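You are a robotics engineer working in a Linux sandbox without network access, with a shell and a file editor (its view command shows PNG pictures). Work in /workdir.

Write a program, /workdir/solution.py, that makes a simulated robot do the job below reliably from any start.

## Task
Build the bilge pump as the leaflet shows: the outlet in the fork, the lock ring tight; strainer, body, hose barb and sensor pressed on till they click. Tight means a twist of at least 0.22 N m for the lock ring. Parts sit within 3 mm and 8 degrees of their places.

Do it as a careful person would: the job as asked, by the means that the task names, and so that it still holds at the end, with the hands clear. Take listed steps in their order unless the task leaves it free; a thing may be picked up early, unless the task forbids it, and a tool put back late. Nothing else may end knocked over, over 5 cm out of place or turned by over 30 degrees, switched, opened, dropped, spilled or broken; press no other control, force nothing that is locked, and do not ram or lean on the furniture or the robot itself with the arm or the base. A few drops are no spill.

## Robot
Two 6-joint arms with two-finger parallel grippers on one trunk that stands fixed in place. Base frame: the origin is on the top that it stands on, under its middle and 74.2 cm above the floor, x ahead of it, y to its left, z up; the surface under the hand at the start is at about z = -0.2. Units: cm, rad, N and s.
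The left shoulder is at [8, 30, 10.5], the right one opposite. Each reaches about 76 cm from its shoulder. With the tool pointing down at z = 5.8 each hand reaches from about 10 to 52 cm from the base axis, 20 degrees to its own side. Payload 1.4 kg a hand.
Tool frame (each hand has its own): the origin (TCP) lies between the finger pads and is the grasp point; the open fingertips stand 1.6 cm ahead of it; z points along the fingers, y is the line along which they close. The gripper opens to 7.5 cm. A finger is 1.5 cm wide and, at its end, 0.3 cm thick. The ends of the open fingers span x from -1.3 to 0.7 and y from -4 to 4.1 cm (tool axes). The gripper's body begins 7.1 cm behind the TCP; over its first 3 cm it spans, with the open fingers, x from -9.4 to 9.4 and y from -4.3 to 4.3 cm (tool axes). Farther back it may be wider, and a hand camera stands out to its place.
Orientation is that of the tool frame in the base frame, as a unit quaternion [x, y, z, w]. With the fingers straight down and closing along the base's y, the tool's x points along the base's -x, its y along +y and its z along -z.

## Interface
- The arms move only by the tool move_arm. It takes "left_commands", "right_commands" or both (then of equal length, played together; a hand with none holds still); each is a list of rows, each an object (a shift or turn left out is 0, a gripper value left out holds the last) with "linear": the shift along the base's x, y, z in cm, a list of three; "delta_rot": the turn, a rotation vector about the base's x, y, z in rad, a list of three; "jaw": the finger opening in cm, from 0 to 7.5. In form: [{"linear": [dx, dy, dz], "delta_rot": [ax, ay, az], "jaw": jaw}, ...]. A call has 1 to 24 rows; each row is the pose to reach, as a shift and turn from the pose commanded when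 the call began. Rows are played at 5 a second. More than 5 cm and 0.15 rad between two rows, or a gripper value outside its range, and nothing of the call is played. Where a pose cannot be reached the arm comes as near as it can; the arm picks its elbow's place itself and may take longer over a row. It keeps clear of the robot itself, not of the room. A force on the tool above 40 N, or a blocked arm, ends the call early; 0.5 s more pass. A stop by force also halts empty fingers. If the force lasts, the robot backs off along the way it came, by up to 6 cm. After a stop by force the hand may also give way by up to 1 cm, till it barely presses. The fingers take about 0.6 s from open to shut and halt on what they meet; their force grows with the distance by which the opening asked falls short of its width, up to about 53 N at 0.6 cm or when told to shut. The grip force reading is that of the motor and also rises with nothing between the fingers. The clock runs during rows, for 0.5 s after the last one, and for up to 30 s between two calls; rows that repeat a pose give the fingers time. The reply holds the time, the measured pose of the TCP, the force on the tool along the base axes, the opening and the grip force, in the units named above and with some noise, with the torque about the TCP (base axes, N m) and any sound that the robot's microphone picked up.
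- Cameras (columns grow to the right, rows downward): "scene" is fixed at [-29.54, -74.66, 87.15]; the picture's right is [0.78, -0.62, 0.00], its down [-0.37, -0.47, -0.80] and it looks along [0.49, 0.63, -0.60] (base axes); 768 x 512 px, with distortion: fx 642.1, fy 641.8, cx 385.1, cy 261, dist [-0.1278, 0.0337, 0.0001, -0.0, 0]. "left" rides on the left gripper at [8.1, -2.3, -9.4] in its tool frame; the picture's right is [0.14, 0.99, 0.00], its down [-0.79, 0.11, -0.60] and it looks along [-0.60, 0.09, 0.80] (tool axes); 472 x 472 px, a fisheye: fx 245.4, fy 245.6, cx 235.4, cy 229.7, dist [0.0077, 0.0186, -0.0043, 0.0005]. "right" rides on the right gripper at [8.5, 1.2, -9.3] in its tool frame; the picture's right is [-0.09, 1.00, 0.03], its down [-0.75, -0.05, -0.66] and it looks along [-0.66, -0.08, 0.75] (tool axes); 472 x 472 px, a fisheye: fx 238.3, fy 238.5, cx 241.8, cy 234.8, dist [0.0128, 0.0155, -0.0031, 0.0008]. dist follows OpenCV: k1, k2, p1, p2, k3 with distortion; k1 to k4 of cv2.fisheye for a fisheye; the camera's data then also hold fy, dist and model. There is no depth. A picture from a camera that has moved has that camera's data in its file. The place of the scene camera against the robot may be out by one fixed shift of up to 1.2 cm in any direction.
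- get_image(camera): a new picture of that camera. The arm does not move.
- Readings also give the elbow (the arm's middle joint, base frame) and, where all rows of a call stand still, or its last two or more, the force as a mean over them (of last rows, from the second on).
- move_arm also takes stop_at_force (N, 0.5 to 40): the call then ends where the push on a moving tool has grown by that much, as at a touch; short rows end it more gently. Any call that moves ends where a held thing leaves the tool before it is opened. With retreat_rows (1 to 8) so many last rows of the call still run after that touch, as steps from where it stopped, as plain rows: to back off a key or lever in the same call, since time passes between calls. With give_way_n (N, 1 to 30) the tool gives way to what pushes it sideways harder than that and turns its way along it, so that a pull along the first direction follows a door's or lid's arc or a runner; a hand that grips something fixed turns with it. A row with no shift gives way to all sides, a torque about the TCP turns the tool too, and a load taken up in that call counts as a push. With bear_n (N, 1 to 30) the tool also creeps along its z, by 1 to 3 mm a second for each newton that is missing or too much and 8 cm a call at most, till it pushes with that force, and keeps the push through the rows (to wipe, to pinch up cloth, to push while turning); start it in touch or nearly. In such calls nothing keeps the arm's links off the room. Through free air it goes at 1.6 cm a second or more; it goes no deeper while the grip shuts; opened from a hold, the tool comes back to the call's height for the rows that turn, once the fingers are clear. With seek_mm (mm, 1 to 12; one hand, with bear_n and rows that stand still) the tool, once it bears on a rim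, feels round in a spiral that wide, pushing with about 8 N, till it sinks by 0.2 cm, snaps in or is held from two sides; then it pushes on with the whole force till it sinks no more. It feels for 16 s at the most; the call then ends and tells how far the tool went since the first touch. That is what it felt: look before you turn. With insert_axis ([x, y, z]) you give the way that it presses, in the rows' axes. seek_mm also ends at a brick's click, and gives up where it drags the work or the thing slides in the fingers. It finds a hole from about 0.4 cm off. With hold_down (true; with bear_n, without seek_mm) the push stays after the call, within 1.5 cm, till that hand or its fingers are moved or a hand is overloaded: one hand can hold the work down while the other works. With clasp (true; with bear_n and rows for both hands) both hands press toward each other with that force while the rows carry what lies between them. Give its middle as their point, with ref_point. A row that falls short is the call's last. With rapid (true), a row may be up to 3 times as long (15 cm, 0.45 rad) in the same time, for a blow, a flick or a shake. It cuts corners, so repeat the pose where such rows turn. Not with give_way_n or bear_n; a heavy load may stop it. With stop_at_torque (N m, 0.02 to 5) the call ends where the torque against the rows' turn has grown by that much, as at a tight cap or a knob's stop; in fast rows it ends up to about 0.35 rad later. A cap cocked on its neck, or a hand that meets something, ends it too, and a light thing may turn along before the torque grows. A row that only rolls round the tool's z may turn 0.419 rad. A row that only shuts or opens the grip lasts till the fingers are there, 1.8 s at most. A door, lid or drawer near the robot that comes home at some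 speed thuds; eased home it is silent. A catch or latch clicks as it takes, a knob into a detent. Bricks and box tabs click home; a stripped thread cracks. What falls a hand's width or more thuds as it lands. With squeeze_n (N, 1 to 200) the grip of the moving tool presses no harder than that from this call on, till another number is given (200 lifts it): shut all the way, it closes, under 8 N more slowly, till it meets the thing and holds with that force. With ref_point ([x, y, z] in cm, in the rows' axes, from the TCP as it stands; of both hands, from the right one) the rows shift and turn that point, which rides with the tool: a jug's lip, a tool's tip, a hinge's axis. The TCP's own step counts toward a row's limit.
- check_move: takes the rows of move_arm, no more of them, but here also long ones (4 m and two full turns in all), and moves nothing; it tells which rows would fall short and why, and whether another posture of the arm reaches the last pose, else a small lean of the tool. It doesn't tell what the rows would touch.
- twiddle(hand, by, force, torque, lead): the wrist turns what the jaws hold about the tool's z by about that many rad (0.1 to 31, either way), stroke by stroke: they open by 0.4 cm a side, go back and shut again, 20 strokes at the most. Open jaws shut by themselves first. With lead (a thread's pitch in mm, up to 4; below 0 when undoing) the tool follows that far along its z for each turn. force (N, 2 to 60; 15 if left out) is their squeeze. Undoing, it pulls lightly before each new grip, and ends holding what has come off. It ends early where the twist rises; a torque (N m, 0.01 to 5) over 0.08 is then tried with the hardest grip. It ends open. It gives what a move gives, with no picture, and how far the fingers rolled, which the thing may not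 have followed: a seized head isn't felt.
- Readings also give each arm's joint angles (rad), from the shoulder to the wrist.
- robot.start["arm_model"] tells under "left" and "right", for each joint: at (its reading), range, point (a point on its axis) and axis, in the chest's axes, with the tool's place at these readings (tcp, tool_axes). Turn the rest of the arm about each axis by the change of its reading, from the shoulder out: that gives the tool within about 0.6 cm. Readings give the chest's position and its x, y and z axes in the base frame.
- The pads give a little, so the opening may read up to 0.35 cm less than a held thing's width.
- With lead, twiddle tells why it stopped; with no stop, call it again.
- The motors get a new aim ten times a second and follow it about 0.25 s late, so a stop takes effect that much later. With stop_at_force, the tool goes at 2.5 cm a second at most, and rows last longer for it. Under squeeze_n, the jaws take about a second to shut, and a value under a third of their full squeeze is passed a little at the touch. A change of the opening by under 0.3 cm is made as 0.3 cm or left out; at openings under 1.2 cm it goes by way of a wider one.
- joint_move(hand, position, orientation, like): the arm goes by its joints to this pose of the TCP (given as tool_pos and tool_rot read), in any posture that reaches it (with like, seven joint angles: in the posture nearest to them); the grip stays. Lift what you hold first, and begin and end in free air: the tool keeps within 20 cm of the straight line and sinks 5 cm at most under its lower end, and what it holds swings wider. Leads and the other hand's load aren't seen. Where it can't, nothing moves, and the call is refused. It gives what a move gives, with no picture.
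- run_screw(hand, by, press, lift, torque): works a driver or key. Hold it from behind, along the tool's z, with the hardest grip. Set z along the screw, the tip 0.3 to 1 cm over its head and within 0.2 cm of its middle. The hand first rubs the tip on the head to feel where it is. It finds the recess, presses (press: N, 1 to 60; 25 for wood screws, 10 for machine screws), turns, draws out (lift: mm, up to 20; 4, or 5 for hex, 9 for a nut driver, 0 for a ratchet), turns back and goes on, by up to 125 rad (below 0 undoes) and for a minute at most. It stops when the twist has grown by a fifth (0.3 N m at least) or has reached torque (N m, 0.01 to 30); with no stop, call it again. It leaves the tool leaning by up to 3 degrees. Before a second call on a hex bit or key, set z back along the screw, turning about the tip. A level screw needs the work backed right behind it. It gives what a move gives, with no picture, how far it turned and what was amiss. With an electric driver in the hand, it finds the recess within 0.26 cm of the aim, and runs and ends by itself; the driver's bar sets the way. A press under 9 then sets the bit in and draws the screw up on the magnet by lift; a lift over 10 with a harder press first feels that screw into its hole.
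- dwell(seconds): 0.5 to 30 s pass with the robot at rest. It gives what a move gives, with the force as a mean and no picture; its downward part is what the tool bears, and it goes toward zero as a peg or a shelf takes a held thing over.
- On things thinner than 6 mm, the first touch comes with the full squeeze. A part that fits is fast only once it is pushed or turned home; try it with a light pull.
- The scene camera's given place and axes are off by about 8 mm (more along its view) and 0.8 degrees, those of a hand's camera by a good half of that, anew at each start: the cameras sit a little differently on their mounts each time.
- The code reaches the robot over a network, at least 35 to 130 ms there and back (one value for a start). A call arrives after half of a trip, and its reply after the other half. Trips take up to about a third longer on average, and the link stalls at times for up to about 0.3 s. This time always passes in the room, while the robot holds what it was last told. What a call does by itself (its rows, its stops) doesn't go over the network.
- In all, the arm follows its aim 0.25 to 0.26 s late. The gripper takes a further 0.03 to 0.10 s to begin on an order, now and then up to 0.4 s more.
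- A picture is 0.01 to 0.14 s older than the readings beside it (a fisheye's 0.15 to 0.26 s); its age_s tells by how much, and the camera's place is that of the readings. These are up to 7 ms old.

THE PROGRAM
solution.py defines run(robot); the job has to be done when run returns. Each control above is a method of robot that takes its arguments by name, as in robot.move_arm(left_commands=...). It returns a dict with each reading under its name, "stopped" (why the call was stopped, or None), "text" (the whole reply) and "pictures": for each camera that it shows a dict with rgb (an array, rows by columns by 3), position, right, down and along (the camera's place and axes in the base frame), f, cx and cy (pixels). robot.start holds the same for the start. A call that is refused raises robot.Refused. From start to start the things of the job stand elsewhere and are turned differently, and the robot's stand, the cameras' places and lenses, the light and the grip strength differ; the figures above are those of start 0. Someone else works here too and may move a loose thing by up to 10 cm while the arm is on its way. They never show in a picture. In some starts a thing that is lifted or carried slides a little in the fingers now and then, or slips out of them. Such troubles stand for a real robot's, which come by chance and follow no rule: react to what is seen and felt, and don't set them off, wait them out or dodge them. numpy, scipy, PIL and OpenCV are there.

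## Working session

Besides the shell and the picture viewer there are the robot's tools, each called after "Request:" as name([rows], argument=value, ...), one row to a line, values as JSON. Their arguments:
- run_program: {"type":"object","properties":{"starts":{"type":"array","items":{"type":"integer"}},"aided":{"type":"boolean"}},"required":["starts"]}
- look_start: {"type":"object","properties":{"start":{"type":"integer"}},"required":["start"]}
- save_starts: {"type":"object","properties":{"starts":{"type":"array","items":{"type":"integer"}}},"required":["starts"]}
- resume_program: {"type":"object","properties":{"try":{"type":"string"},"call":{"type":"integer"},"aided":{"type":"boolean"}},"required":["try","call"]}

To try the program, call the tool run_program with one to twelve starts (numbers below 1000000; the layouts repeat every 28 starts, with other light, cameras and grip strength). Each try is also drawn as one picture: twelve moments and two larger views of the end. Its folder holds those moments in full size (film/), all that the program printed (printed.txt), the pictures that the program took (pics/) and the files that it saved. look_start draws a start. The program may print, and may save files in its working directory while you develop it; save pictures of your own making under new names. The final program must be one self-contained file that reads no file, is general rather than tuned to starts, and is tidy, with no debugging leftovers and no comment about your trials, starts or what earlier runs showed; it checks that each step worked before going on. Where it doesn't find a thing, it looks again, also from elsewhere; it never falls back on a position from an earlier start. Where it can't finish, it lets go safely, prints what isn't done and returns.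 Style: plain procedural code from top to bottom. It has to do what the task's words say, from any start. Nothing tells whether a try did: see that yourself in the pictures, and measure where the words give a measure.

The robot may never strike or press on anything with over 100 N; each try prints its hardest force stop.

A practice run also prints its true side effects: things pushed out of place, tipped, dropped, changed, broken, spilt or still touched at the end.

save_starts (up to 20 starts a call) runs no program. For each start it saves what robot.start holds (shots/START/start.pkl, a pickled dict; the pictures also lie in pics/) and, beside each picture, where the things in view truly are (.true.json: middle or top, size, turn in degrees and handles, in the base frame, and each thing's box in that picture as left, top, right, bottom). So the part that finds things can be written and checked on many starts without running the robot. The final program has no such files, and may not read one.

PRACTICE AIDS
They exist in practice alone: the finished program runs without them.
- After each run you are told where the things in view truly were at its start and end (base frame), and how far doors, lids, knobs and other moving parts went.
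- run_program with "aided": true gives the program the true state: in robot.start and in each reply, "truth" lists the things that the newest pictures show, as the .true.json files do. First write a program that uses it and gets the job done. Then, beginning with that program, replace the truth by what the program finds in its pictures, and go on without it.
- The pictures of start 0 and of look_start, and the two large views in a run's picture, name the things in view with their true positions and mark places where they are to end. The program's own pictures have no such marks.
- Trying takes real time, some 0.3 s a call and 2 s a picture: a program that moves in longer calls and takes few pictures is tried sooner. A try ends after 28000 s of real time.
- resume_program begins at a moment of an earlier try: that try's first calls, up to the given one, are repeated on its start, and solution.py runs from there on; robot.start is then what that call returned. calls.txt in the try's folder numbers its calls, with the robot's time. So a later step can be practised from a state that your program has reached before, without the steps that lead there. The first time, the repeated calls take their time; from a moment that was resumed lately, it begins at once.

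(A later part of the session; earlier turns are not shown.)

```bash
cd /workdir && cat src/00_head.py src/10_geometry.py src/20_solids.py src/30_shapes.py src/40_kinematics.py
```

```text
import itertools
import re
import time
from types import SimpleNamespace

import cv2
import numpy as np
from numpy.linalg import inv
from scipy.spatial import ConvexHull
from scipy.spatial.transform import Rotation

# ---------------------------------------------------------------- poses

def rot(vector):
    return cv2.Rodrigues(np.asarray(vector, float))[0]


def pose(R=np.eye(3), p=(0, 0, 0)):
    T = np.eye(4)
    T[:3, :3], T[:3, 3] = R, p
    return T


def shift(x=0.0, y=0.0, z=0.0):
    return pose(p=(x, y, z))


def upright(p, yaw=0.0):
    return pose(rot([0, 0, yaw]), p)


def apply(T, points):
    return points @ T[:3, :3].T + T[:3, 3]


def twist(x):
    """The pose of a shift x[:3] and a rotation vector x[3:]."""
    return pose(rot(x[3:]), x[:3])


def untwist(T):
    return np.r_[T[:3, 3], Rotation.from_matrix(T[:3, :3]).as_rotvec()]


def adjoint(T):
    """Carries a small twist from the frame T into the frame that T is given in."""
    R = T[:3, :3]
    return np.block([[R, np.cross(T[:3, 3], R.T).T], [np.zeros((3, 3)), R]])


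def spread(*sigmas):
    """The covariance of a twist with these six standard deviations."""
    return np.diag(np.square(sigmas))


def unit(v):
    return v / (np.linalg.norm(v, axis=-1, keepdims=True) + 1e-12)


def wrap(angle):
    return (angle + np.pi) % (2 * np.pi) - np.pi


def heading(v):
    return np.arctan2(v[1], v[0])


# ---------------------------------------------------------------- solids
# A shape is a list of solids: bodies of revolution and convex hulls, with painted faces.

NONE, BLACK, WHITE, GREY, STEEL, BLUE, RED, GREEN, YELLOW, ORANGE = range(10)


def lathe(paint, profile, frame=np.eye(4)):
    """A body of revolution. The profile (radius, height[, paint]) runs anticlockwise."""
    a = np.array([p[:2] for p in profile], float)
    paints = np.array([p[2] if len(p) > 2 else paint for p in profile])
    middle = np.array([0, 0, (a[:, 1].min() + a[:, 1].max()) / 2])
    return dict(frame=frame, profile=a, paints=paints, middle=middle,
                radius=np.hypot(a[:, 0], a[:, 1] - middle[2]).max())


def hull(paint, points):
    points = np.array(points, float)
    faces = ConvexHull(points)
    edges = [sorted(set(faces.simplices[i]) & set(faces.simplices[j]))
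             for i, others in enumerate(faces.neighbors) for j in others
             if i < j and faces.equations[i, :3] @ faces.equations[j, :3] < 0.97]
    middle = points.mean(0)
    return dict(frame=np.eye(4), planes=np.unique(faces.equations.round(7), axis=0), paint=paint,
                edges=points[sorted(edges)], middle=middle,
                radius=np.linalg.norm(points - middle, axis=1).max())


def block(paint, xs, ys, zs):
    return hull(paint, list(itertools.product(xs, ys, zs)))


def placed(shape, T):
    return [dict(solid, frame=T @ solid["frame"]) for solid in shape]


def hit_lathe(solid, eye, rays):
    r0, z0 = solid["profile"].T
    dr, dz = (np.roll(solid["profile"], -1, 0) - solid["profile"]).T
    flat = np.abs(dz) < 1e-3
    slope = dr / np.where(flat, 1, dz)
    across, toward = (rays[:, :2] ** 2).sum(1)[:, None], (rays[:, :2] @ eye[:2])[:, None]
    up = rays[:, 2:] + 1e-12
    r_eye = r0 + slope * (eye[2] - z0)
    a, b, c = across - (slope * up) ** 2 + 1e-12, toward - r_eye * slope * up, eye[:2] @ eye[:2] - r_eye ** 2
    root = b * b - a * c
    t = np.where(flat, (z0 - eye[2]) / up, (-b - np.sign(dz) * np.sqrt(np.abs(root))) / a)
    r = np.sqrt(np.abs(across * t * t + 2 * toward * t + eye[:2] @ eye[:2]))
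    along = np.where(flat, (r - r0) / (dr + 1e-12), (eye[2] + t * up - z0) / (dz + 1e-12))
    t = np.where((flat | (root > 0)) & (along >= 0) & (along <= 1) & (t > 0), t, np.inf)
    return t.min(1), solid["paints"][t.argmin(1)]


def hit_hull(solid, eye, rays):
    facing = rays @ solid["planes"][:, :3].T + 1e-12
    t = -(solid["planes"][:, :3] @ eye + solid["planes"][:, 3]) / facing
    enter, leave = np.where(facing < 0, t, 0).max(1), np.where(facing > 0, t, np.inf).min(1)
    return np.where(enter < leave, enter, np.inf), np.full(len(rays), solid["paint"])


def cast(shape, eye, rays):
    """Distance to and paint of the first surface on each unit ray from the eye."""
    depth, paint = np.full(len(rays), np.inf), np.full(len(rays), NONE)
    for solid in shape:
        T = inv(solid["frame"])
        e, d = apply(T, eye), rays @ T[:3, :3].T
        to = solid["middle"] - e
        near = np.flatnonzero(to @ to - (d @ to) ** 2 / np.einsum("ij,ij->i", d, d) < solid["radius"] ** 2)
        if len(near):
            t, p = (hit_lathe if "profile" in solid else hit_hull)(solid, e, d[near])
            first = t < depth[near]
            depth[near[first]], paint[near[first]] = t[first], p[first]
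    return depth, paint


def outline(solid, eye, step):
    """Points and tangents along the creases and the silhouette of a solid."""
    points, tangents, lines = [], [], list(solid.get("edges", []))
    if "profile" in solid:
        e = apply(inv(solid["frame"]), eye)
        start, end = solid["profile"], np.roll(solid["profile"], -1, 0)
        way = unit(end - start)
        crease = ((way * np.roll(way, 1, 0)).sum(1) < 0.6) | (solid["paints"] != np.roll(solid["paints"], 1))
        for i, ((r, z), (r1, z1)) in enumerate(zip(start, end)):
            if r > 0:
                angle = np.linspace(0, 2 * np.pi, max(8, int(2 * np.pi * r / step)), endpoint=False)
                c, s = np.cos(angle), np.sin(angle)
                front = [w[1] * (e[0] * c + e[1] * s - r) - w[0] * (e[2] - z) > 0 for w in way[[i - 1, i]]]
                keep = crease[i] | (front[0] != front[1])
                points.append(np.c_[r * c, r * s, z + 0 * c][keep])
                tangents.append(np.c_[-s, c, 0 * c][keep])
            cosine = (r + way[i, 0] / (way[i, 1] + 1e-12) * (e[2] - z)) / (np.hypot(e[0], e[1]) + 1e-9)
            if r + r1 > 0 and abs(cosine) < 1:
                for angle in heading(e) + np.arccos(cosine) * np.array([-1, 1]):
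                    c, s = np.cos(angle), np.sin(angle)
                    lines.append(np.array([[r * c, r * s, z], [r1 * c, r1 * s, z1]]))
    for a, b in lines:
        count = int(np.linalg.norm(np.cross(b - a, unit(a - apply(inv(solid["frame"]), eye)))) / step + 0.5)
        points.append(a + (np.arange(count)[:, None] + 0.5) / max(count, 1) * (b - a))
        tangents.append(np.tile(unit(b - a), (count, 1)))
    return apply(solid["frame"], np.vstack(points)), np.vstack(tangents) @ solid["frame"][:3, :3].T


def scaled(shape, s):
    solids = []
    for solid in shape:
        grown = {key: solid[key] * s for key in ("profile", "edges", "middle", "radius") if key in solid}
        if "planes" in solid:
            grown["planes"] = solid["planes"] * [1, 1, 1, s]
        solids.append(dict(solid, frame=pose(solid["frame"][:3, :3], solid["frame"][:3, 3] * s), **grown))
    return solids


# ---------------------------------------------------------------- the pump and the gripper (cm)
# Each part has its origin in the middle of its underside. The plate's origin lies on the table
# under the boss, with x towards the cradle. The common scale of all these is measured.

OUTLET_X, CRADLE_X, PLATE_TOP = 5.61, 12.57, 0.55


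def pump_shapes():
    sides = (-1, 1)
    fittings = [lathe(STEEL, [(0, 0), (1.14, 0), (1.14, 0.33), (0, 0.33)]),
                block(STEEL, (5.07, 6.25), (-1.31, 1.31), (0, 2.31))]
    for a in sides:
        fittings += [block(STEEL, (5.07, 6.25), (1.31 * a, 1.89 * a), (0, 3.4)),
                     block(BLACK, (CRADLE_X - 2.09, CRADLE_X + 2.09), (2.69 * a, 3.09 * a), (0, 0.81)),
                     block(BLACK, (CRADLE_X + 1.69 * a, CRADLE_X + 2.09 * a), (-3.09, 3.09), (0, 0.81))]
    corner = [(1.59, 2.41, 0), (1.41, 2.59, 0), (1.59, 2.41, 3.42), (1.41, 2.59, 3.42), (1.41, 2.41, 3.6)]
    return {
        "plate": [block(STEEL, (-4.93, 16.03), (-4.78, 4.78), (0, PLATE_TOP))] + placed(fittings, shift(z=PLATE_TOP)),
        "strainer": [lathe(BLUE, [(0, 0), (3, 0), (3, 1.93), (2.65, 1.93), (2.65, 0.81), (0.19, 0.81, STEEL),
                                  (0.19, 2.3, STEEL), (0, 2.6)])],
        "impeller": [lathe(BLACK, [(0.23, 0), (1.68, 0), (1.68, 0.11), (0.66, 0.11), (0.66, 2.58), (0.23, 2.58)])],
        "body": [lathe(WHITE, [(1.92, 0), (2.607, 0), (2.607, 5.65), (2.15, 5.65), (2.15, 6), (1.92, 6)]),
                 lathe(WHITE, [(0, 1.85), (1.2, 1.85), (1.2, 4.84), (0.81, 4.84), (0.81, 3.4), (0, 3.4)],
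                       shift(OUTLET_X)),
                 lathe(WHITE, [(0, 2.2), (0.9, 2.2), (0.9, 4.72), (0, 4.72)],
                       pose(rot([0, np.pi / 2, 0]), (0, 0, 2.63)))],
        "seal ring": [lathe(ORANGE, [(2.2, 0), (2.4, 0), (2.645, 0.2), (2.645, 0.4), (2.4, 0.6), (2.2, 0.6)])],
        "cartridge": [lathe(RED, [(0, 0, BLACK), (1.72, 0, BLACK), (1.72, 2), (2.6, 2), (2.6, 2.38), (1.963, 2.38),
                                  (1.963, 3.58, WHITE), (1.963, 4.6), (1.963, 5.93), (1.71, 6.4), (0, 6.4)])],
        "lock ring": [lathe(BLACK, [(2.65, 0), (2.966, 0), (2.966, 1.99), (2.044, 1.99), (2.044, 1.7), (2.65, 1.7)])],
        "insert": [lathe(GREEN, [(0, 0), (0.675, 0), (0.675, 0.79), (1.15, 0.79), (1.15, 1.08), (0.584, 1.08),
                                 (0.584, 2), (0.26, 2.4), (0, 2.4)])],
        "hose barb": [lathe(GREY, [(1.23, 0), (1.594, 0), (1.594, 1.68), (1.005, 1.68), (1.005, 3.7), (0.94, 4.4),
                                   (0.68, 4.4), (0.68, 1.3), (1.23, 1.3)])],
        "sensor": [hull(YELLOW, [(a * x, b * y, z) for a in sides for b in sides for x, y, z in corner])]
                  + [lathe(BLACK, [(0, 3.4), (0.58, 3.61), (0, 3.61)], shift(y=1.2 * a)) for a in sides]}


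def finger_shapes(side, jaw):
    """The two fingers in the tool frame."""
    shape = []
    for sign, root in ((side, -6.7), (-side, -5.97)):
        tip = [(0.77, 0, 1.6), (0.77, 0.27, 1.6), (-0.43, 0, 1.6), (-0.43, 0.15, 1.6)]
        waist = [(0.77, 0.08, -1.07), (0.77, 0.75, -1.07), (-2.76, 0.08, -1.07), (-2.76, 0.23, -1.07)]
        back = [(0.77, 2.51, -5.29), (-6.41, 0.37, -5)] + list(itertools.product((0.77, -6.41), (0.37, 2.51), [root]))
        shape += [hull(BLACK, [(x - 0.13, sign * (jaw / 2 + y), z - 0.1) for x, y, z in waist + end])
                  for end in (tip, back)]
    return shape


def palm_shapes(side):
    return [block(BLACK, (-9, -1.6), (-6.5, 6.5), (-20, -6)), block(BLACK, (-9, 0.6), (-4 * side, 6.5 * side), (-20, -6))]


# How each thing looks from above: its paint, the inner and outer radius of its patch, the height
# of that patch, and into how many different headings it has to be turned to be recognised.
LOOKS = {"plate": (STEEL, 0, 7, 0.5, 12), "strainer": (BLUE, 0, 3, 1.2, 1), "impeller": (BLACK, 0, 1.6, 0.8, 1),
         "body": (WHITE, 0, 3.4, 3, 12), "seal ring": (ORANGE, 2, 2.8, 0.3, 1), "cartridge": (RED, 0, 2.5, 4.3, 1),
         "lock ring": (BLACK, 1.5, 3, 1.3, 1), "insert": (GREEN, 0, 1.1, 1.2, 1), "hose barb": (GREY, 0, 1.9, 1.4, 1),
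         "sensor": (YELLOW, 0, 2.5, 2.4, 7)}
# The other ways than upright in which a part can rest: its tilt, and its turn about its own axis.
RESTS = {"strainer": [(3.14, 0), (1.57, 0)], "impeller": [(2.1, 0)], "body": [(1.57, 1.32), (1.57, -1.32)],
         "seal ring": [], "cartridge": [(1.75, 0)], "lock ring": [(3.14, 0), (1.57, 0)], "insert": [(1.03, 0), (2.12, 0)],
         "hose barb": [(1.795, 0)], "sensor": [(1.57, 0), (1.57, 1.57), (3.14, 0)]}


# ---------------------------------------------------------------- arms and their calibration
# The joint readings are off by errors that are learnt from pictures of the plate. The estimate
# holds the plate (x, y, z, yaw), the log of the scale, and five rows of six errors for each arm:
# joint offsets, sag, backlash, the twist of its base and the twist of its tool.

JOINTS = [0, 1, 3, 4, 5, 6]
DOWN = np.diag([-1.0, 1, -1])
ERROR_SIGMAS = np.array([[0.02, 0.02, 0.02, 0.04, 0.04, 0.04], [1e-4, 0.02, 0.02, 0.02, 0.01, 1e-4], [0.002] * 6,
                         [0.4] * 3 + [0.007] * 3, [0.06] * 3 + [0.004] * 3])


def frame_of(axes, position):
    u, _, v = np.linalg.svd(np.array(axes, float).T)
    return pose(u @ v, position)


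def camera_reading(picture):
    return frame_of([picture["right"], picture["down"], picture["along"]], picture["position"])


def make_arm(start, name, first_error):
    model, chest = start["arm_model"][name], np.array(start["chest position"])
    at, limits, points, axes = (np.array(model[key])[JOINTS] for key in ("at", "range", "point", "axis"))
    tool = frame_of(model["tool_axes"], model["tcp"] + chest)
    mount = inv(tool) @ camera_reading(start["pictures"][name])
    return SimpleNamespace(name=name, side=1 if name == "left" else -1, at=at, limits=limits, points=points + chest,
                           axes=unit(axes), tool=tool, given_mount=mount, mount=mount, gains=np.ones(3), wood=None,
                           errors=slice(first_error, first_error + ERROR_SIGMAS.size), q=at.copy(), aim=at.copy(),
                           play=np.zeros(6), jaw=start[name + "_gripper_width"], held=None, adrift=False)


def chain(arm, q):
    """The tool's pose, and the axes of the joints with a point on each, at these joint angles."""
    T, axes, points = np.eye(4), [], []
    for axis, point, angle in zip(arm.axes, arm.points, q - arm.at):
        axes.append(T[:3, :3] @ axis)
        points.append(apply(T, point))
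        R = rot(axis * angle)
        T = T @ pose(R, point - R @ point)
    return T @ arm.tool, axes, points


def forward(arm, q):
    """The tool's pose and Jacobian at these joint angles."""
    T, axes, points = chain(arm, q)
    return T, np.vstack([np.cross(axes, T[:3, 3] - points).T, np.transpose(axes)])


def angle_about(axis, a, b):
    return np.arctan2(np.linalg.det([axis, a, b]), a @ b - (axis @ a) * (axis @ b))


def inverse(arm, T):
    """The joint angles of a tool pose, or None beyond the arm's length."""
    base, shoulder, elbow, wrist, p4, p5 = arm.points
    up, pitch_axis, _, _, yaw_axis, roll_axis = arm.axes
    centre = p5 + roll_axis * ((p4 - p5) @ roll_axis)
    motion = T @ inv(arm.tool)
    swing = angle_about(up, centre - base, apply(motion, centre) - base)
    back = rot(-up * swing)
    M, normal = back @ motion[:3, :3], np.cross(pitch_axis, [roll_axis, back @ motion[:3, :3] @ roll_axis])
    new_yaw_axis = unit(normal[1]) * np.sign(normal[0] @ yaw_axis)
    pitch = angle_about(pitch_axis, yaw_axis, new_yaw_axis)
    pitched = rot(pitch_axis * pitch)
    span = back @ (apply(motion, centre) - base) + base + pitched @ (wrist - centre) - shoulder
    upper, fore = elbow - shoulder, wrist - elbow
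    cosine = (span @ span - upper @ upper - fore @ fore) / (2 * np.sqrt((upper @ upper) * (fore @ fore)))
    if abs(cosine) > 1:
        return None
    bend = np.arccos(cosine) - angle_about(pitch_axis, upper, fore)
    lean = angle_about(pitch_axis, upper + rot(pitch_axis * bend) @ fore, span)
    return arm.at + [swing, lean, bend, pitch - lean - bend,
                     angle_about(yaw_axis, roll_axis, pitched.T @ M @ roll_axis),
                     angle_about(roll_axis, M.T @ new_yaw_axis, yaw_axis)]


def joint_room(arm, q):
    return -1.0 if q is None else min((q - arm.limits[:, 0]).min(), (arm.limits[:, 1] - q).min())


def self_room(arm, q):
    """The room in cm between the hand and the robot's own foot, upper arm and trunk."""
    base, shoulder, elbow = arm.points[:3]
    swing, lean = (rot(axis * angle) for axis, angle in zip(arm.axes[:2], q - arm.at))
    upper = base + (shoulder - base + np.outer((0, 0.2, 0.4), lean @ (elbow - shoulder))) @ swing.T
    body = np.vstack([base, upper, np.outer((3, 6.3, 11, 16, 21), [0, 0, 1])])
    hand = np.array([(-0.7, 3.5, -1.5), (-0.7, -3.5, -1.5), (0, 5.1, -5.3), (0, -5.1, -5.3), (-6.9, 4.1, -5.5),
                     (-6.9, -4.1, -5.5), (-4, 0, -15.5), (-5, 0, -24), arm.given_mount[:3, 3] + [0, 0, 2.2]])
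    distances = np.linalg.norm(apply(forward(arm, q)[0], hand)[:, None] - body, axis=2)
    distances -= [3.8, 3.8, 2.6, 2.6, 3.6, 3.6, 1.2, 1.2, 1.2]
    return (distances.min(1) - [2.5, 2.5, 2, 2, 2.8, 2.8, 3.5, 3, 1.5]).min()


def skeleton(arm, q):
    """Points along the middle of the arm and the hand."""
    T, _, points = chain(arm, q)
    points = np.vstack([points, apply(T, np.array([arm.given_mount[:3, 3] - [2, 0, 0], (-6, 0, -8), (-1, 0, -2)]))])
    return np.linspace(points[:-1], points[1:], 8).reshape(-1, 3)


def arm_room(job, arm, q):
    """The room in cm between this arm and the other one at its rest."""
    other = job.arms[arm.side > 0]
    return np.linalg.norm(skeleton(arm, q)[:, None] - skeleton(other, other.rest), axis=2).min() - 9


def gravity_levers(arm, q):
    T, J = forward(arm, q)
    weight = T[:3, :3] @ [-4.4, 0, -14]
    return (J[2] + J[3] * weight[1] - J[4] * weight[0]) / 30


def true_tool(arm, estimate, q, play):
    offsets, sag, backlash, base, tool = estimate[arm.errors].reshape(-1, 6)
    return twist(base) @ forward(arm, q + offsets + sag * gravity_levers(arm, q) + backlash * play)[0] @ twist(tool)


def tool_pose(job, arm):
    return true_tool(arm, job.estimate, arm.q, arm.play)


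def joints_for(job, arm, T, play=0):
    """The joint readings at which the tool truly has the pose T, or None."""
    offsets, sag, backlash, base, tool = job.estimate[arm.errors].reshape(-1, 6)
    q = inverse(arm, inv(twist(base)) @ T @ inv(twist(tool)))
    return None if q is None else q - offsets - sag * gravity_levers(arm, q - offsets) - backlash * play


def plate_pose(estimate):
    return upright(estimate[:3], estimate[3])


def camera_pose(view, estimate):
    return true_tool(view.arm, estimate, view.q, view.play) @ view.arm.mount


def plate_in_view(job, view):
    """Where a view should show the plate, the Jacobian of that by the estimate, and its noise."""
    def predict(estimate):
        T = inv(camera_pose(view, estimate)) @ plate_pose(estimate)
        return pose(T[:3, :3], T[:3, 3] * job.scale / np.exp(estimate[4]))

    T, J = predict(job.estimate), np.zeros((6, len(job.estimate)))
    for i in np.r_[0:5, view.arm.errors]:
        J[:, i] = untwist(inv(T) @ predict(job.estimate + 1e-5 * np.eye(len(job.estimate))[i])) / 1e-5
    A = adjoint(inv(T))
    return T, J, A @ spread(0.05, 0.05, 0.05, 0.003, 0.003, 0.003) @ A.T


def learn(job, view, sighting):
    """One Kalman step on the estimate from a sighting of the plate."""
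    prior = job.estimate
    for _ in range(3):
        T, J, noise = plate_in_view(job, view)
        gain = job.cov @ J.T @ np.linalg.inv(J @ job.cov @ J.T + noise + sighting.cov)
        job.estimate = prior + gain @ (untwist(inv(T) @ sighting.pose) + J @ (job.estimate - prior))
    job.cov = job.cov - gain @ J @ job.cov
    job.cov = (job.cov + job.cov.T) / 2
```

```bash
cd /workdir && cat src/50_vision.py src/60_scene.py
```

```text
# ---------------------------------------------------------------- fitting shapes to pictures
# Poses here are given in the camera's frame, and their covariances in the shape's own frame.

PIXEL, FIELD = 1 / 240, 1.07  # rad: one pixel, and the fisheye's usable half angle
PLAIN = (WHITE, GREY, STEEL)
RANDOM = np.random.default_rng(0)


def project(lens, X):
    r = np.hypot(X[..., 0], X[..., 1]) + 1e-9
    angle = np.arctan2(r, X[..., 2])
    k, a = [float(c) for c in lens["dist"]], angle * angle
    d = angle * (1 + a * (k[0] + a * (k[1] + a * (k[2] + a * k[3])))) / r
    return np.stack([lens["cx"] + lens["f"] * d * X[..., 0], lens["cy"] + lens["fy"] * d * X[..., 1]], -1)


def sample(view, image, X, mode=cv2.INTER_LINEAR):
    """The image's values towards the points X (rows by columns by 3)."""
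    return cv2.remap(image, project(view.lens, X.astype(np.float32)).astype(np.float32), None, mode)


def ramp(x, zero, one):
    return np.clip((x - zero) / (one - zero), 0, 1)


def paint_maps(rgb, wood):
    """How much each pixel looks like each paint, from 0 to 255; NONE stands for the bare table."""
    hue, saturation, value = cv2.split(cv2.cvtColor(rgb + 6, cv2.COLOR_RGB2HSV))
    tint = (rgb + 6) / (rgb + 6).mean(2, keepdims=True) - 1
    woody = tint @ wood / (wood @ wood)
    table = ramp(np.linalg.norm(tint - wood, axis=2) / (0.05 + 0.3 * np.linalg.norm(wood)), 1.3, 0.7)
    value = value / np.median(value[table >= min(0.9, table.max())])
    wood_hue, wood_saturation, _ = cv2.cvtColor(1 + wood[None, None], cv2.COLOR_RGB2HSV)[0, 0]
    vivid = ramp(saturation, max(wood_saturation + 0.05, 0.4), max(wood_saturation + 0.17, 0.6))
    plain = ramp(woody, 0.75, 0.35) * ramp(saturation, 0.45, 0.3)
    dark = ramp(value, 0.42, 0.24) * ramp(saturation, 0.75, 0.55)

    def hued(middle, width):
        return ramp(np.abs((hue - middle + 180) % 360 - 180), width + 8, width)

    foreign = (1 - hued(wood_hue, 17)) * ramp(saturation, 0.17, 0.32)  # also where gloss washes a paint out
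    maps = {NONE: table * ramp(value, 0.3, 0.5),
            BLACK: np.maximum(dark, ramp(woody, 0.9, 0.65) * ramp(value, 1, 0.45) * ramp(saturation, 0.5, 0.35)),
            WHITE: plain * ramp(value, 0.45, 0.8),
            GREY: np.maximum(0.8 * dark ** 2, plain * ramp(value, 1.5, 1.1)),
            STEEL: plain * ramp(value, 0.3, 0.5),
            BLUE: hued(228, 30) * foreign,
            RED: hued(0, 17) * np.maximum(foreign, ramp(saturation, 0.4, 0.6)),
            GREEN: hued(132, 43) * foreign,
            YELLOW: hued(54, 18) * np.maximum(foreign, vivid) * ramp(value, 0.4, 0.7),
            ORANGE: hued(25, 15) * vivid * ramp(value, 0.4, 0.7)}
    return {paint: (255 * m).astype(np.uint8) for paint, m in maps.items()}


def make_view(arm, picture):
    rgb = picture["rgb"].astype(np.float32) * arm.gains.astype(np.float32)
    return SimpleNamespace(
        arm=arm, lens=picture, q=inverse(arm, camera_reading(picture) @ inv(arm.given_mount)),
        play=picture["play"], paints=paint_maps(cv2.GaussianBlur(rgb, None, 0.7), arm.wood),
        lab=cv2.cvtColor(rgb / 280, cv2.COLOR_RGB2Lab) * np.float32([1, 1.3, 1.3]),
        hand=placed(finger_shapes(arm.side, arm.jaw) + palm_shapes(arm.side), inv(arm.mount)))


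def in_sight(view, blockers, X, margin):
    """Which of the points X lie in the picture, over margin pixels away from anything in front."""
    rays, distance = unit(X), np.linalg.norm(X, axis=1)
    around = unit(rays + margin * PIXEL * np.array([[[1, 1, 0]], [[1, -1, 0]], [[-1, 1, 0]], [[-1, -1, 0]]]))
    depth = cast(blockers, np.zeros(3), around.reshape(-1, 3))[0].reshape(4, -1).min(0)
    pixels = project(view.lens, X)
    framed = ((pixels > 4) & (pixels < np.array(view.lab.shape[1::-1]) - 5)).all(1)
    return (depth > distance) & framed & (rays[:, 2] > np.cos(FIELD))


def edgelets(view, shape, blockers, backdrop, step):
    """The visible edge points of a shape: where they are, their normals and the paints on both sides."""
    eye = np.zeros(3)
    points, tangents = (np.vstack(a) for a in zip(*[outline(solid, eye, step) for solid in shape]))
    rays, distance = unit(points), np.linalg.norm(points, axis=1)
    normals = unit(np.cross(rays, tangents))
    depth, paint = (a.reshape(3, -1) for a in
                    cast(shape + backdrop, eye, np.vstack([rays - 2e-4 * normals, rays + 2e-4 * normals, rays])))
    keep = np.flatnonzero((np.abs(depth[:2].min(0) - distance) < 0.3) & (depth[2] > distance - 0.02))
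    whole = len(keep)
    keep = keep[in_sight(view, blockers, points[keep], 2.5)]
    return SimpleNamespace(points=points[keep], rays=rays[keep], normals=normals[keep], distance=distance[keep],
                           paints=paint[:2, keep], seen=len(keep) / max(whole, 1))


def paint_scores(view, shape, T, twists, blockers, backdrop, width):
    """How well the picture's colours match the shape at each of the twisted poses, from -1 to 1."""
    solids = placed(shape, T)
    edges = edgelets(view, solids, blockers, backdrop, 6 * PIXEL * np.linalg.norm(T[:3, 3]))
    border = np.flatnonzero(edges.paints[0] != edges.paints[1])
    border = border[::1 + len(border) // 90]
    scores, total = np.zeros(len(twists)), 1e-9
    if len(border) < 6:
        return scores
    offsets = np.array([-width, -(width + 1) / 2, -1.2, 1.2, (width + 1) / 2, width])[:, None, None] * PIXEL
    X = (unit(edges.rays[border] + offsets * edges.normals[border]) * edges.distance[border, None]).reshape(-1, 3)
    X = X[in_sight(view, blockers, X, 1.5)]
    own, labels = cast(solids, np.zeros(3), unit(X))[1], cast(solids + backdrop, np.zeros(3), unit(X))[1]
    turns = T[:3, :3] @ Rotation.from_rotvec(twists[:, 3:]).as_matrix()
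    moved = apply(inv(T), X) @ turns.transpose(0, 2, 1) + apply(T, twists[:, :3])[:, None]
    pixels = project(view.lens, moved.astype(np.float32)).astype(np.float32)
    for paint in set(own) - {NONE}:
        inside, outside = (own == paint) & (labels == paint), ~np.isin(labels, PLAIN if paint in PLAIN else paint)
        if min(inside.sum(), outside.sum()) > 3:
            values = cv2.remap(view.paints[paint], pixels, None, cv2.INTER_LINEAR) / np.float32(255)
            scores += inside.sum() * (values[:, inside].mean(1) - values[:, outside].mean(1))
            total += inside.sum()
    return scores / total


def search(view, shape, guesses, cov, blockers, backdrop):
    """The pose near one of the guesses at which the colours match best."""
    trials = [(0, T, cov) for T in guesses]
    for width, kept in ((9, 3), (6, 2), (4, 1), (3, 1)):
        for i, (_, T, C) in enumerate(trials):
            twists = RANDOM.multivariate_normal(np.zeros(6), C, 300, method="eigh", check_valid="ignore")
            twists[0] = 0
            scores = paint_scores(view, shape, T, twists, blockers, backdrop, width)
            best = twists[np.argsort(-scores, kind="stable")[:15]]
            trials[i] = scores.max(), T @ twist(best[0]), np.cov(best.T) + 0.1 * C
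        trials = sorted(trials, key=lambda trial: -trial[0])[:kept]
    return trials[0][1]


def edge_offsets(view, edges, reach):
    """For each edgelet the offset in pixels to the likeliest edge of the picture, and a weight."""
    steps = np.arange(-np.ceil(2 * reach) - 2, np.ceil(2 * reach) + 2.1, 0.5)
    X = edges.rays[:, None] + edges.normals[:, None] * steps[:, None] * PIXEL
    along = np.cross(edges.normals, edges.rays)[:, None] * 1.5 * PIXEL
    lab = sum(sample(view, view.lab, X + k * along, cv2.INTER_CUBIC) for k in (-1, 0, 1)) / 3
    slope = np.linalg.norm(lab[:, 4:] + lab[:, 3:-1] - lab[:, 1:-3] - lab[:, :-4], axis=2) / 3
    left, middle, right, steps = slope[:, :-2], slope[:, 1:-1], slope[:, 2:], steps[3:-3]
    merit = (middle >= left) * (middle > right) * middle ** 2.5 / (middle ** 2 + 16) * np.exp(-0.5 * (steps / reach) ** 2)
    best = np.arange(len(merit)), merit.argmax(1)
    a, b, c = left[best], middle[best], right[best]
    offsets = steps[best[1]] + 0.5 * np.clip(0.5 * (a - c) / (a - 2 * b + c - 1e-9), -1, 1)
    return offsets, (merit[best] > 0) * b ** 2 / (b ** 2 + 9) * np.exp(-0.5 * (offsets / reach) ** 2)


def fit(view, shape, guesses, cov, blockers, backdrop=(), coarse=True):
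    """Finds a shape near one of the guessed poses: by its colours first, then by its edges."""
    backdrop = list(backdrop)
    T = search(view, shape, guesses, cov, blockers, backdrop) if coarse else guesses[0]
    prior = min(guesses, key=lambda guess: np.linalg.norm(untwist(inv(T) @ guess)[3:]))
    stiffness = np.linalg.inv(cov + 1e-9 * np.eye(6))
    for reach in (2.5, 1.7, 1.2, 1.0, 1.0):
        edges = edgelets(view, placed(shape, T), blockers, backdrop, 3 * PIXEL * np.linalg.norm(T[:3, 3]))
        if len(edges.points) < 10:
            return SimpleNamespace(pose=T, cov=cov, seen=0, colour=0, edges=0, score=0, count=0)
        offsets, weights = edge_offsets(view, edges, reach)
        border = np.where(edges.paints[0] != edges.paints[1], 1, 0.4)
        normals = edges.normals @ T[:3, :3]
        J = np.c_[normals, np.cross(apply(inv(T), edges.points), normals)] / (PIXEL * edges.distance[:, None])
        information = J.T @ (J * (weights * border)[:, None])
        pull = J.T @ (weights * border * offsets) + stiffness @ untwist(inv(T) @ prior)
        T = T @ twist(np.linalg.solve(information + stiffness, pull))
    colour = paint_scores(view, shape, T, np.zeros((1, 6)), blockers, backdrop, 4)[0]
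    support = np.average(weights, weights=border)
    return SimpleNamespace(pose=T, cov=np.linalg.inv(information + 0.1 * np.eye(6)), seen=edges.seen, colour=colour,
                           edges=support, score=max(colour, 0) * support, count=len(weights))


def calibrate_camera(arm, pictures):
    """White balance from the gripper's housing, the table's tint, and the camera's place from the fingers."""
    def colours(picture, X):
        return sample(SimpleNamespace(lens=picture), picture["rgb"].astype(np.float32), X).reshape(-1, 3)

    picture = dict(pictures[0], rgb=np.mean([p["rgb"] for p in pictures], 0))
    housing = np.array([[(-1.8, y, z) for y in np.linspace(-1, 1, 15)] for z in np.linspace(-12, -8.5, 25)])
    grey = colours(picture, apply(inv(arm.mount), housing)).mean(0) / [1.04, 1, 0.95]
    arm.gains = grey.mean() / grey
    below = np.array([[(x, y, -1) for x in np.linspace(-0.7, 0.7, 30)] for y in np.linspace(-0.7, 0.7, 30)])
    ground = np.vstack([colours(p, below @ camera_reading(p)[:3, :3]) for p in pictures]) * arm.gains + 6
    ground = ground[ground.max(1) > 50]
    arm.wood = np.median(ground / ground.mean(1, keepdims=True) - 1, 0).astype(np.float32)
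    view, T = make_view(arm, picture), inv(arm.given_mount)
    fingers = finger_shapes(arm.side, arm.jaw)
    cuff = [block(BLACK, (-9, 0.7), (4.8 * arm.side, 7 * arm.side), (-7, -4.3))]
    edges = edgelets(view, placed(fingers, T), placed(palm_shapes(arm.side), T), [], 0.35)
    border = edges.paints[0] != edges.paints[1]
    outward = (edges.normals * np.where(edges.paints[1] == NONE, 0.12, -0.12)[:, None])[border]
    shifts = np.array(list(itertools.product(np.arange(-1.44, 1.45, 0.12), repeat=3)))
    brightness = np.log(cv2.GaussianBlur(view.lab[..., 0], None, 1) + 8)
    outer, inner = (sample(view, brightness, edges.points[border] + k * outward + shifts[:, None]) for k in (1, -1))
    T = shift(*shifts[np.clip(outer - inner, -0.2, 0.5).sum(1).argmax()]) @ T
    for _ in range(2):
        found = fit(view, fingers, [T], spread(0.3, 0.3, 0.3, 0.004, 0.004, 0.004),
                    placed(palm_shapes(arm.side) + cuff, T), coarse=False)
        T = found.pose
    arm.mount = inv(T)
    return found


# ---------------------------------------------------------------- finding things on the table

PUMP = pump_shapes()
EDGE_POINTS = {name: np.vstack([outline(solid, np.array([0, 99.0, 0]), 0.3)[0] for solid in shape])
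               for name, shape in PUMP.items()}
CELL, MARGINS = 0.4, (0, 0.4, 0.8, 1.6)
GRID = np.stack(np.meshgrid(np.arange(-10, 75, CELL), np.arange(-65, 80, CELL), [0.0], indexing="ij"), -1)[:, :, 0]


def set_scale(job):
    job.scale = np.exp(job.estimate[4])
    job.shapes = {name: scaled(shape, job.scale) for name, shape in PUMP.items()}


def solids_of(job, names, T=np.eye(4)):
    return [solid for name in names for solid in placed(job.shapes[name], T @ job.places[name])]


def corners(job, name, T):
    """Points along the edges of a part at the pose T."""
    return apply(T, job.scale * EDGE_POINTS[name])


def middle(job, name, T):
    return apply(T, job.shapes[name][0]["middle"])


def tilt_of(T):
    return np.arccos(np.clip(T[2, 2], -1, 1))


def resting(job, name, spot, yaw, tilt=0.0, turn=0.0):
    """The pose of a part that stands on a spot with this heading and tilt."""
    T = pose(rot([0, 0, yaw]) @ rot([0, tilt, 0]) @ rot([0, 0, turn]))
    return shift(*(spot - np.r_[middle(job, name, T)[:2], corners(job, name, T)[:, 2].min()])) @ T


def settled(job, name, T):
    """The resting pose on the table that is nearest to the pose T."""
    spot = np.r_[middle(job, name, T)[:2], job.estimate[2]]
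    poses = [resting(job, name, spot, heading(T[:, 0]))]
    for tilt, _ in RESTS[name]:
        yaw = heading(T[:, 2])
        poses.append(resting(job, name, spot, yaw, tilt, heading((rot([0, -tilt, 0]) @ rot([0, 0, -yaw]) @ T[:3, :3])[:, 0])))
    return min(poses, key=lambda U: abs(tilt_of(U) - tilt_of(T)))


def robot_solids(job):
    """The camera pole and the arms' feet."""
    solids = [lathe(GREY, [(0, 0), (r, 0), (r, top), (0, top)]) for r, top in ((5.5, 5), (3.9, 10), (2.6, 50))]
    solids[2:] = placed(solids[2:], pose(rot([0, -0.32, 0]), (1, 0, 10)))
    for arm in job.arms:
        solids += placed([block(GREY, (-4.4, 4.4), (-11, 11), (0, 1.5)), lathe(GREY, [(0, 0), (4, 0), (4, 14), (0, 14)])],
                         shift(*arm.points[0, :2]))
    return placed(solids, shift(z=job.estimate[2]))


def pump_solids(job):
    """The plate with all that is built on it, in the plate's frame."""
    return job.shapes["plate"] + [solid for name, seat in job.built.items() for solid in placed(job.shapes[name], seat)]


def surroundings(job, name):
    """The pump and all loose parts but this one, in the base frame."""
    return placed(pump_solids(job), plate_pose(job.estimate)) + solids_of(job, set(job.places) - {name})


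def uncovered(view, solids, margin):
    """A mask of the pixels that are over margin away from these solids."""
    mask = np.ones(view.lab.shape[:2], np.float32)
    for solid in solids:
        X = outline(solid, np.zeros(3), 0.5)[0]
        X = X[unit(X)[:, 2] > 0.2]
        if len(X) > 2:
            cv2.fillConvexPoly(mask, cv2.convexHull(project(view.lens, X).astype(np.int32)), 0)
    return cv2.erode(mask, np.ones((2 * margin + 1,) * 2))


def on_grid(job, view, image, height):
    """An image laid on the table's grid at this height, and the weight of each cell."""
    X = apply(inv(camera_pose(view, job.estimate)), GRID + [0, 0, job.estimate[2] + height]).astype(np.float32)
    distance = np.linalg.norm(X, axis=2)
    values = sample(view, np.dstack([image / np.float32(255), uncovered(view, view.hand, 3)]), X)
    return values[..., 0], values[..., 1] * (X[..., 2] > np.cos(FIELD) * distance) * (30 / distance) ** 3


def reaches(job):
    """The distance of each cell of the grid from the foot of each arm."""
    return np.array([np.linalg.norm(GRID[..., :2] - arm.points[0, :2], axis=2) for arm in job.arms])


def patches(job, name, views, count, known=()):
    """The likeliest places of a thing, by its paint, leaving out what known solids cover."""
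    paint, inner, outer, height, _ = LOOKS[name]
    total = weight = 0
    for view in views:
        mask = uncovered(view, placed(known, inv(camera_pose(view, job.estimate))), 1)
        values, weights = on_grid(job, view, view.paints[paint] * mask, height)
        total, weight = total + values * weights, weight + weights
    steps = np.arange(-int((1.6 * outer + 1.5) / CELL), int((1.6 * outer + 1.5) / CELL) + 1) * CELL
    r = np.hypot(*np.meshgrid(steps, steps))

    def mean_over(region):
        kernel = (region / region.sum()).astype(np.float32)
        return cv2.filter2D(total, -1, kernel) / (cv2.filter2D(weight, -1, kernel) + 0.1)

    surround = (r < inner - 0.6) | (r > outer + 0.8) & (r <= steps[-1])
    response = mean_over((r >= inner) & (r <= outer)) - 1.5 * mean_over(surround)
    response *= (GRID[..., 0] > -5) & (reaches(job).min(0) < 60)
    found, least = [], max(0.05, 0.3 * response.max())
    while len(found) < count and response.max() > least:
        found.append(GRID.reshape(-1, 3)[response.argmax()] + [0, 0, job.estimate[2]])
        response[np.linalg.norm(GRID[..., :2] - found[-1][:2], axis=2) < outer + 2] = 0
    return found


def fit_loose(job, view, name, guesses, sigma, wobble=0.01):
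    """Fits a loose part near one of the guessed places; the result's place is given in the base frame."""
    eye, tipped = camera_pose(view, job.estimate), tilt_of(guesses[0]) > 0.7
    A = adjoint(inv(guesses[0]) @ shift(*middle(job, name, guesses[0])))
    tilt, yaw = max(wobble, 0.025 * tipped), 0.2 if tipped or LOOKS[name][4] > 1 else 1e-3
    scenery = placed(surroundings(job, name), inv(eye))
    cov, fits = A @ spread(sigma, sigma, 0.17 + 3 * wobble, tilt, tilt, yaw) @ A.T, []
    for some in (guesses, guesses[::2], guesses[1::2] or guesses):
        fits.append(fit(view, job.shapes[name], [inv(eye) @ guess for guess in some], cov, view.hand + scenery, scenery))
        if fits[-1].edges > 0.68 or fits[-1].colour < 0.25:
            break
    found = max(fits, key=lambda trial: trial.score * trial.edges)
    found.place = eye @ found.pose
    return found


def sight_plate(job, view):
    """Fits the plate with all that is built on it, learns from it, and returns the sighting or None."""
    T, J, noise = plate_in_view(job, view)
    cov = J @ job.cov @ J.T + noise
    blockers = view.hand + solids_of(job, job.places, inv(camera_pose(view, job.estimate)))
    found = fit(view, pump_solids(job), [T], 2 * cov, blockers)
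    if found.count < 80 or found.colour < 0.3 or found.edges < 0.4:
        return None
    learn(job, view, found)
    found.pose[:3, 3] *= np.exp(job.estimate[4]) / job.scale
    set_scale(job)
    return found


def find_plate(job, views):
    """Finds the plate and calibrates both arms on it."""
    trials = []
    for view in views:
        eye = camera_pose(view, job.estimate)
        for spot in patches(job, "plate", [view], 1, robot_solids(job)):
            guesses = [inv(eye) @ upright(spot, yaw) @ shift(-5.5) for yaw in np.arange(12) * np.pi / 6]
            A = adjoint(shift(5.5))
            found = fit(view, job.shapes["plate"], guesses, A @ spread(2, 1.2, 1.2, 0.04, 0.04, 0.2) @ A.T, view.hand)
            trials.append((found.score * found.seen, view, eye @ found.pose, found))
    score, view, T, found = max(trials, key=lambda trial: trial[0], default=(0, None, None, None))
    if score < 0.25:
        return False
    job.estimate[:4] = np.r_[T[:2, 3], job.estimate[2], heading(T[:3, 0])]
    learn(job, view, found)
    points = np.array(list(itertools.product((-5.0, 2, 9, 16), (-5, 0, 5), [0])))
    for view in best_views(job, views, apply(T, points), []):
        sight_plate(job, view)
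    return True


def best_views(job, views, points, scenery):
    """The views that show these points, the best first."""
    merits = []
    for view in views:
        T = inv(camera_pose(view, job.estimate))
        seen = in_sight(view, view.hand + placed(scenery, T), apply(T, points), 2).mean()
        merits.append(seen ** 2 / np.linalg.norm(apply(T, points.mean(0))))
    return [views[i] for i in np.argsort(merits)[::-1] if merits[i] > 0.006]


def find_part(job, name, views, least=0.25, wobble=0.01):
    """Looks for a part in these views, on the table and on its seat, and notes its place; tells whether it was found."""
    scenery, sightings = surroundings(job, name), [(least, None)]

    def try_out(guesses, sigma, wobble, odds):
        around = middle(job, name, guesses[0]) + LOOKS[name][2] * np.vstack([np.eye(3), -np.eye(3)[:2]]) * [1, 1, 0.5]
        fits = [fit_loose(job, view, name, guesses, sigma, wobble) for view in best_views(job, views, around, scenery)[:2]]
        scores = [np.sqrt(max(found.colour, 0)) * found.edges ** 2 * min(1, found.seen / 0.7) for found in fits]
        debug("find", name, guesses[0][:3, 3].round(1), tilt_of(guesses[0]), odds * np.quantile(scores or [0], 0.7), [(round(f.colour, 2), round(f.edges, 2), f.count) for f in fits])
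        if fits:
            sightings.append((odds * np.quantile(scores, 0.7), fits[np.argmax(scores)].place))
        return max(score for score, _ in sightings)

    best, seat = least, plate_pose(job.estimate) @ seat_pose(job, name)
    for height in (0, PARTS[name].catch, PARTS[name].entry) if name in job.handled else ():
        best = try_out([shift(z=height) @ seat], 0.3, 0.1, 0.9)
    for rank, spot in enumerate(patches(job, name, views, 8, robot_solids(job) + scenery[LOOKS[name][0] not in PLAIN:])):
        for tilt, turn in [(0, 0)] + RESTS[name] if rank < 2 or best < 0.38 else ():
            odds = 1 if not tilt or name == "hose barb" else 0.5 if name not in job.handled or tilt > 3 else 0.85
            count = 12 if 0 < tilt < 3 else LOOKS[name][4]
            if 0.8 * odds > best:
                best = try_out([resting(job, name, spot, 2 * np.pi * i / count, tilt, turn) for i in range(count)], 0.8, wobble, odds)
    place = max(sightings, key=lambda sighting: sighting[0])[1]
    job.places.pop(name, None)
    if place is not None:
        job.places[name] = shift(z=max(job.estimate[2] - corners(job, name, place)[:, 2].min(), 0)) @ place
    return name in job.places


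def map_clutter(job, views):
    """Maps the bare table, and the heights of what stands on it beside the pump's parts."""
    sums = np.zeros((3,) + GRID.shape[:2], np.float32)
    for view in views:
        known = placed(robot_solids(job) + surroundings(job, None), inv(camera_pose(view, job.estimate)))
        mask = uncovered(view, known, 4)
        for total, image in zip(sums, (255, view.paints[NONE], view.paints[WHITE])):
            total += np.prod(on_grid(job, view, image * mask, 0), 0)
    seen = sums[0] > 0.05
    bare = seen & (sums[1] > 0.35 * sums[0])
    taken = np.uint8(seen & ~bare)
    job.bare = cv2.morphologyEx(np.uint8(bare), cv2.MORPH_CLOSE, np.ones((25, 25))) > taken
    bulky = cv2.morphologyEx(taken, cv2.MORPH_OPEN, np.ones((11, 11)))
    bulky = cv2.morphologyEx(bulky, cv2.MORPH_CLOSE, np.ones((15, 15)))
    card = cv2.blur(sums[2] * bulky, (51, 51)) > 0.5 * cv2.blur(sums[0] * bulky, (51, 51))
    leaning = bulky * np.minimum(0.5 + 2 * CELL * cv2.distanceTransform(bulky, cv2.DIST_L2, 3), 12)
    boxes = 11 * cv2.dilate(bulky * ~card, np.ones((7, 7)))
    job.clutter = np.max([1.2 * taken, leaning, boxes], 0).astype(np.float32)


def height_maps(job, name):
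    """The heights of all but this part, widened by each of the MARGINS."""
    heights = job.clutter + np.float32(job.estimate[2])
    eye = np.array([30, 0, 3000.0])
    rays = unit(GRID.reshape(-1, 3) - eye)
    tops = eye[2] + rays[:, 2] * cast(robot_solids(job) + surroundings(job, name), eye, rays)[0]
    tops[tops > job.estimate[2]] = np.maximum(tops[tops > job.estimate[2]], job.estimate[2] + 0.9)
    heights = np.maximum(heights, tops.reshape(heights.shape))
    return np.array([cv2.dilate(heights, cv2.getStructuringElement(cv2.MORPH_ELLIPSE, (2 * round(m / CELL) + 1,) * 2))
                     for m in MARGINS])


def cells(points):
    return tuple(np.clip(np.rint((points[:, :2] - GRID[0, 0, :2]) / CELL), 0, np.array(GRID.shape[:2]) - 1).astype(int).T)
```

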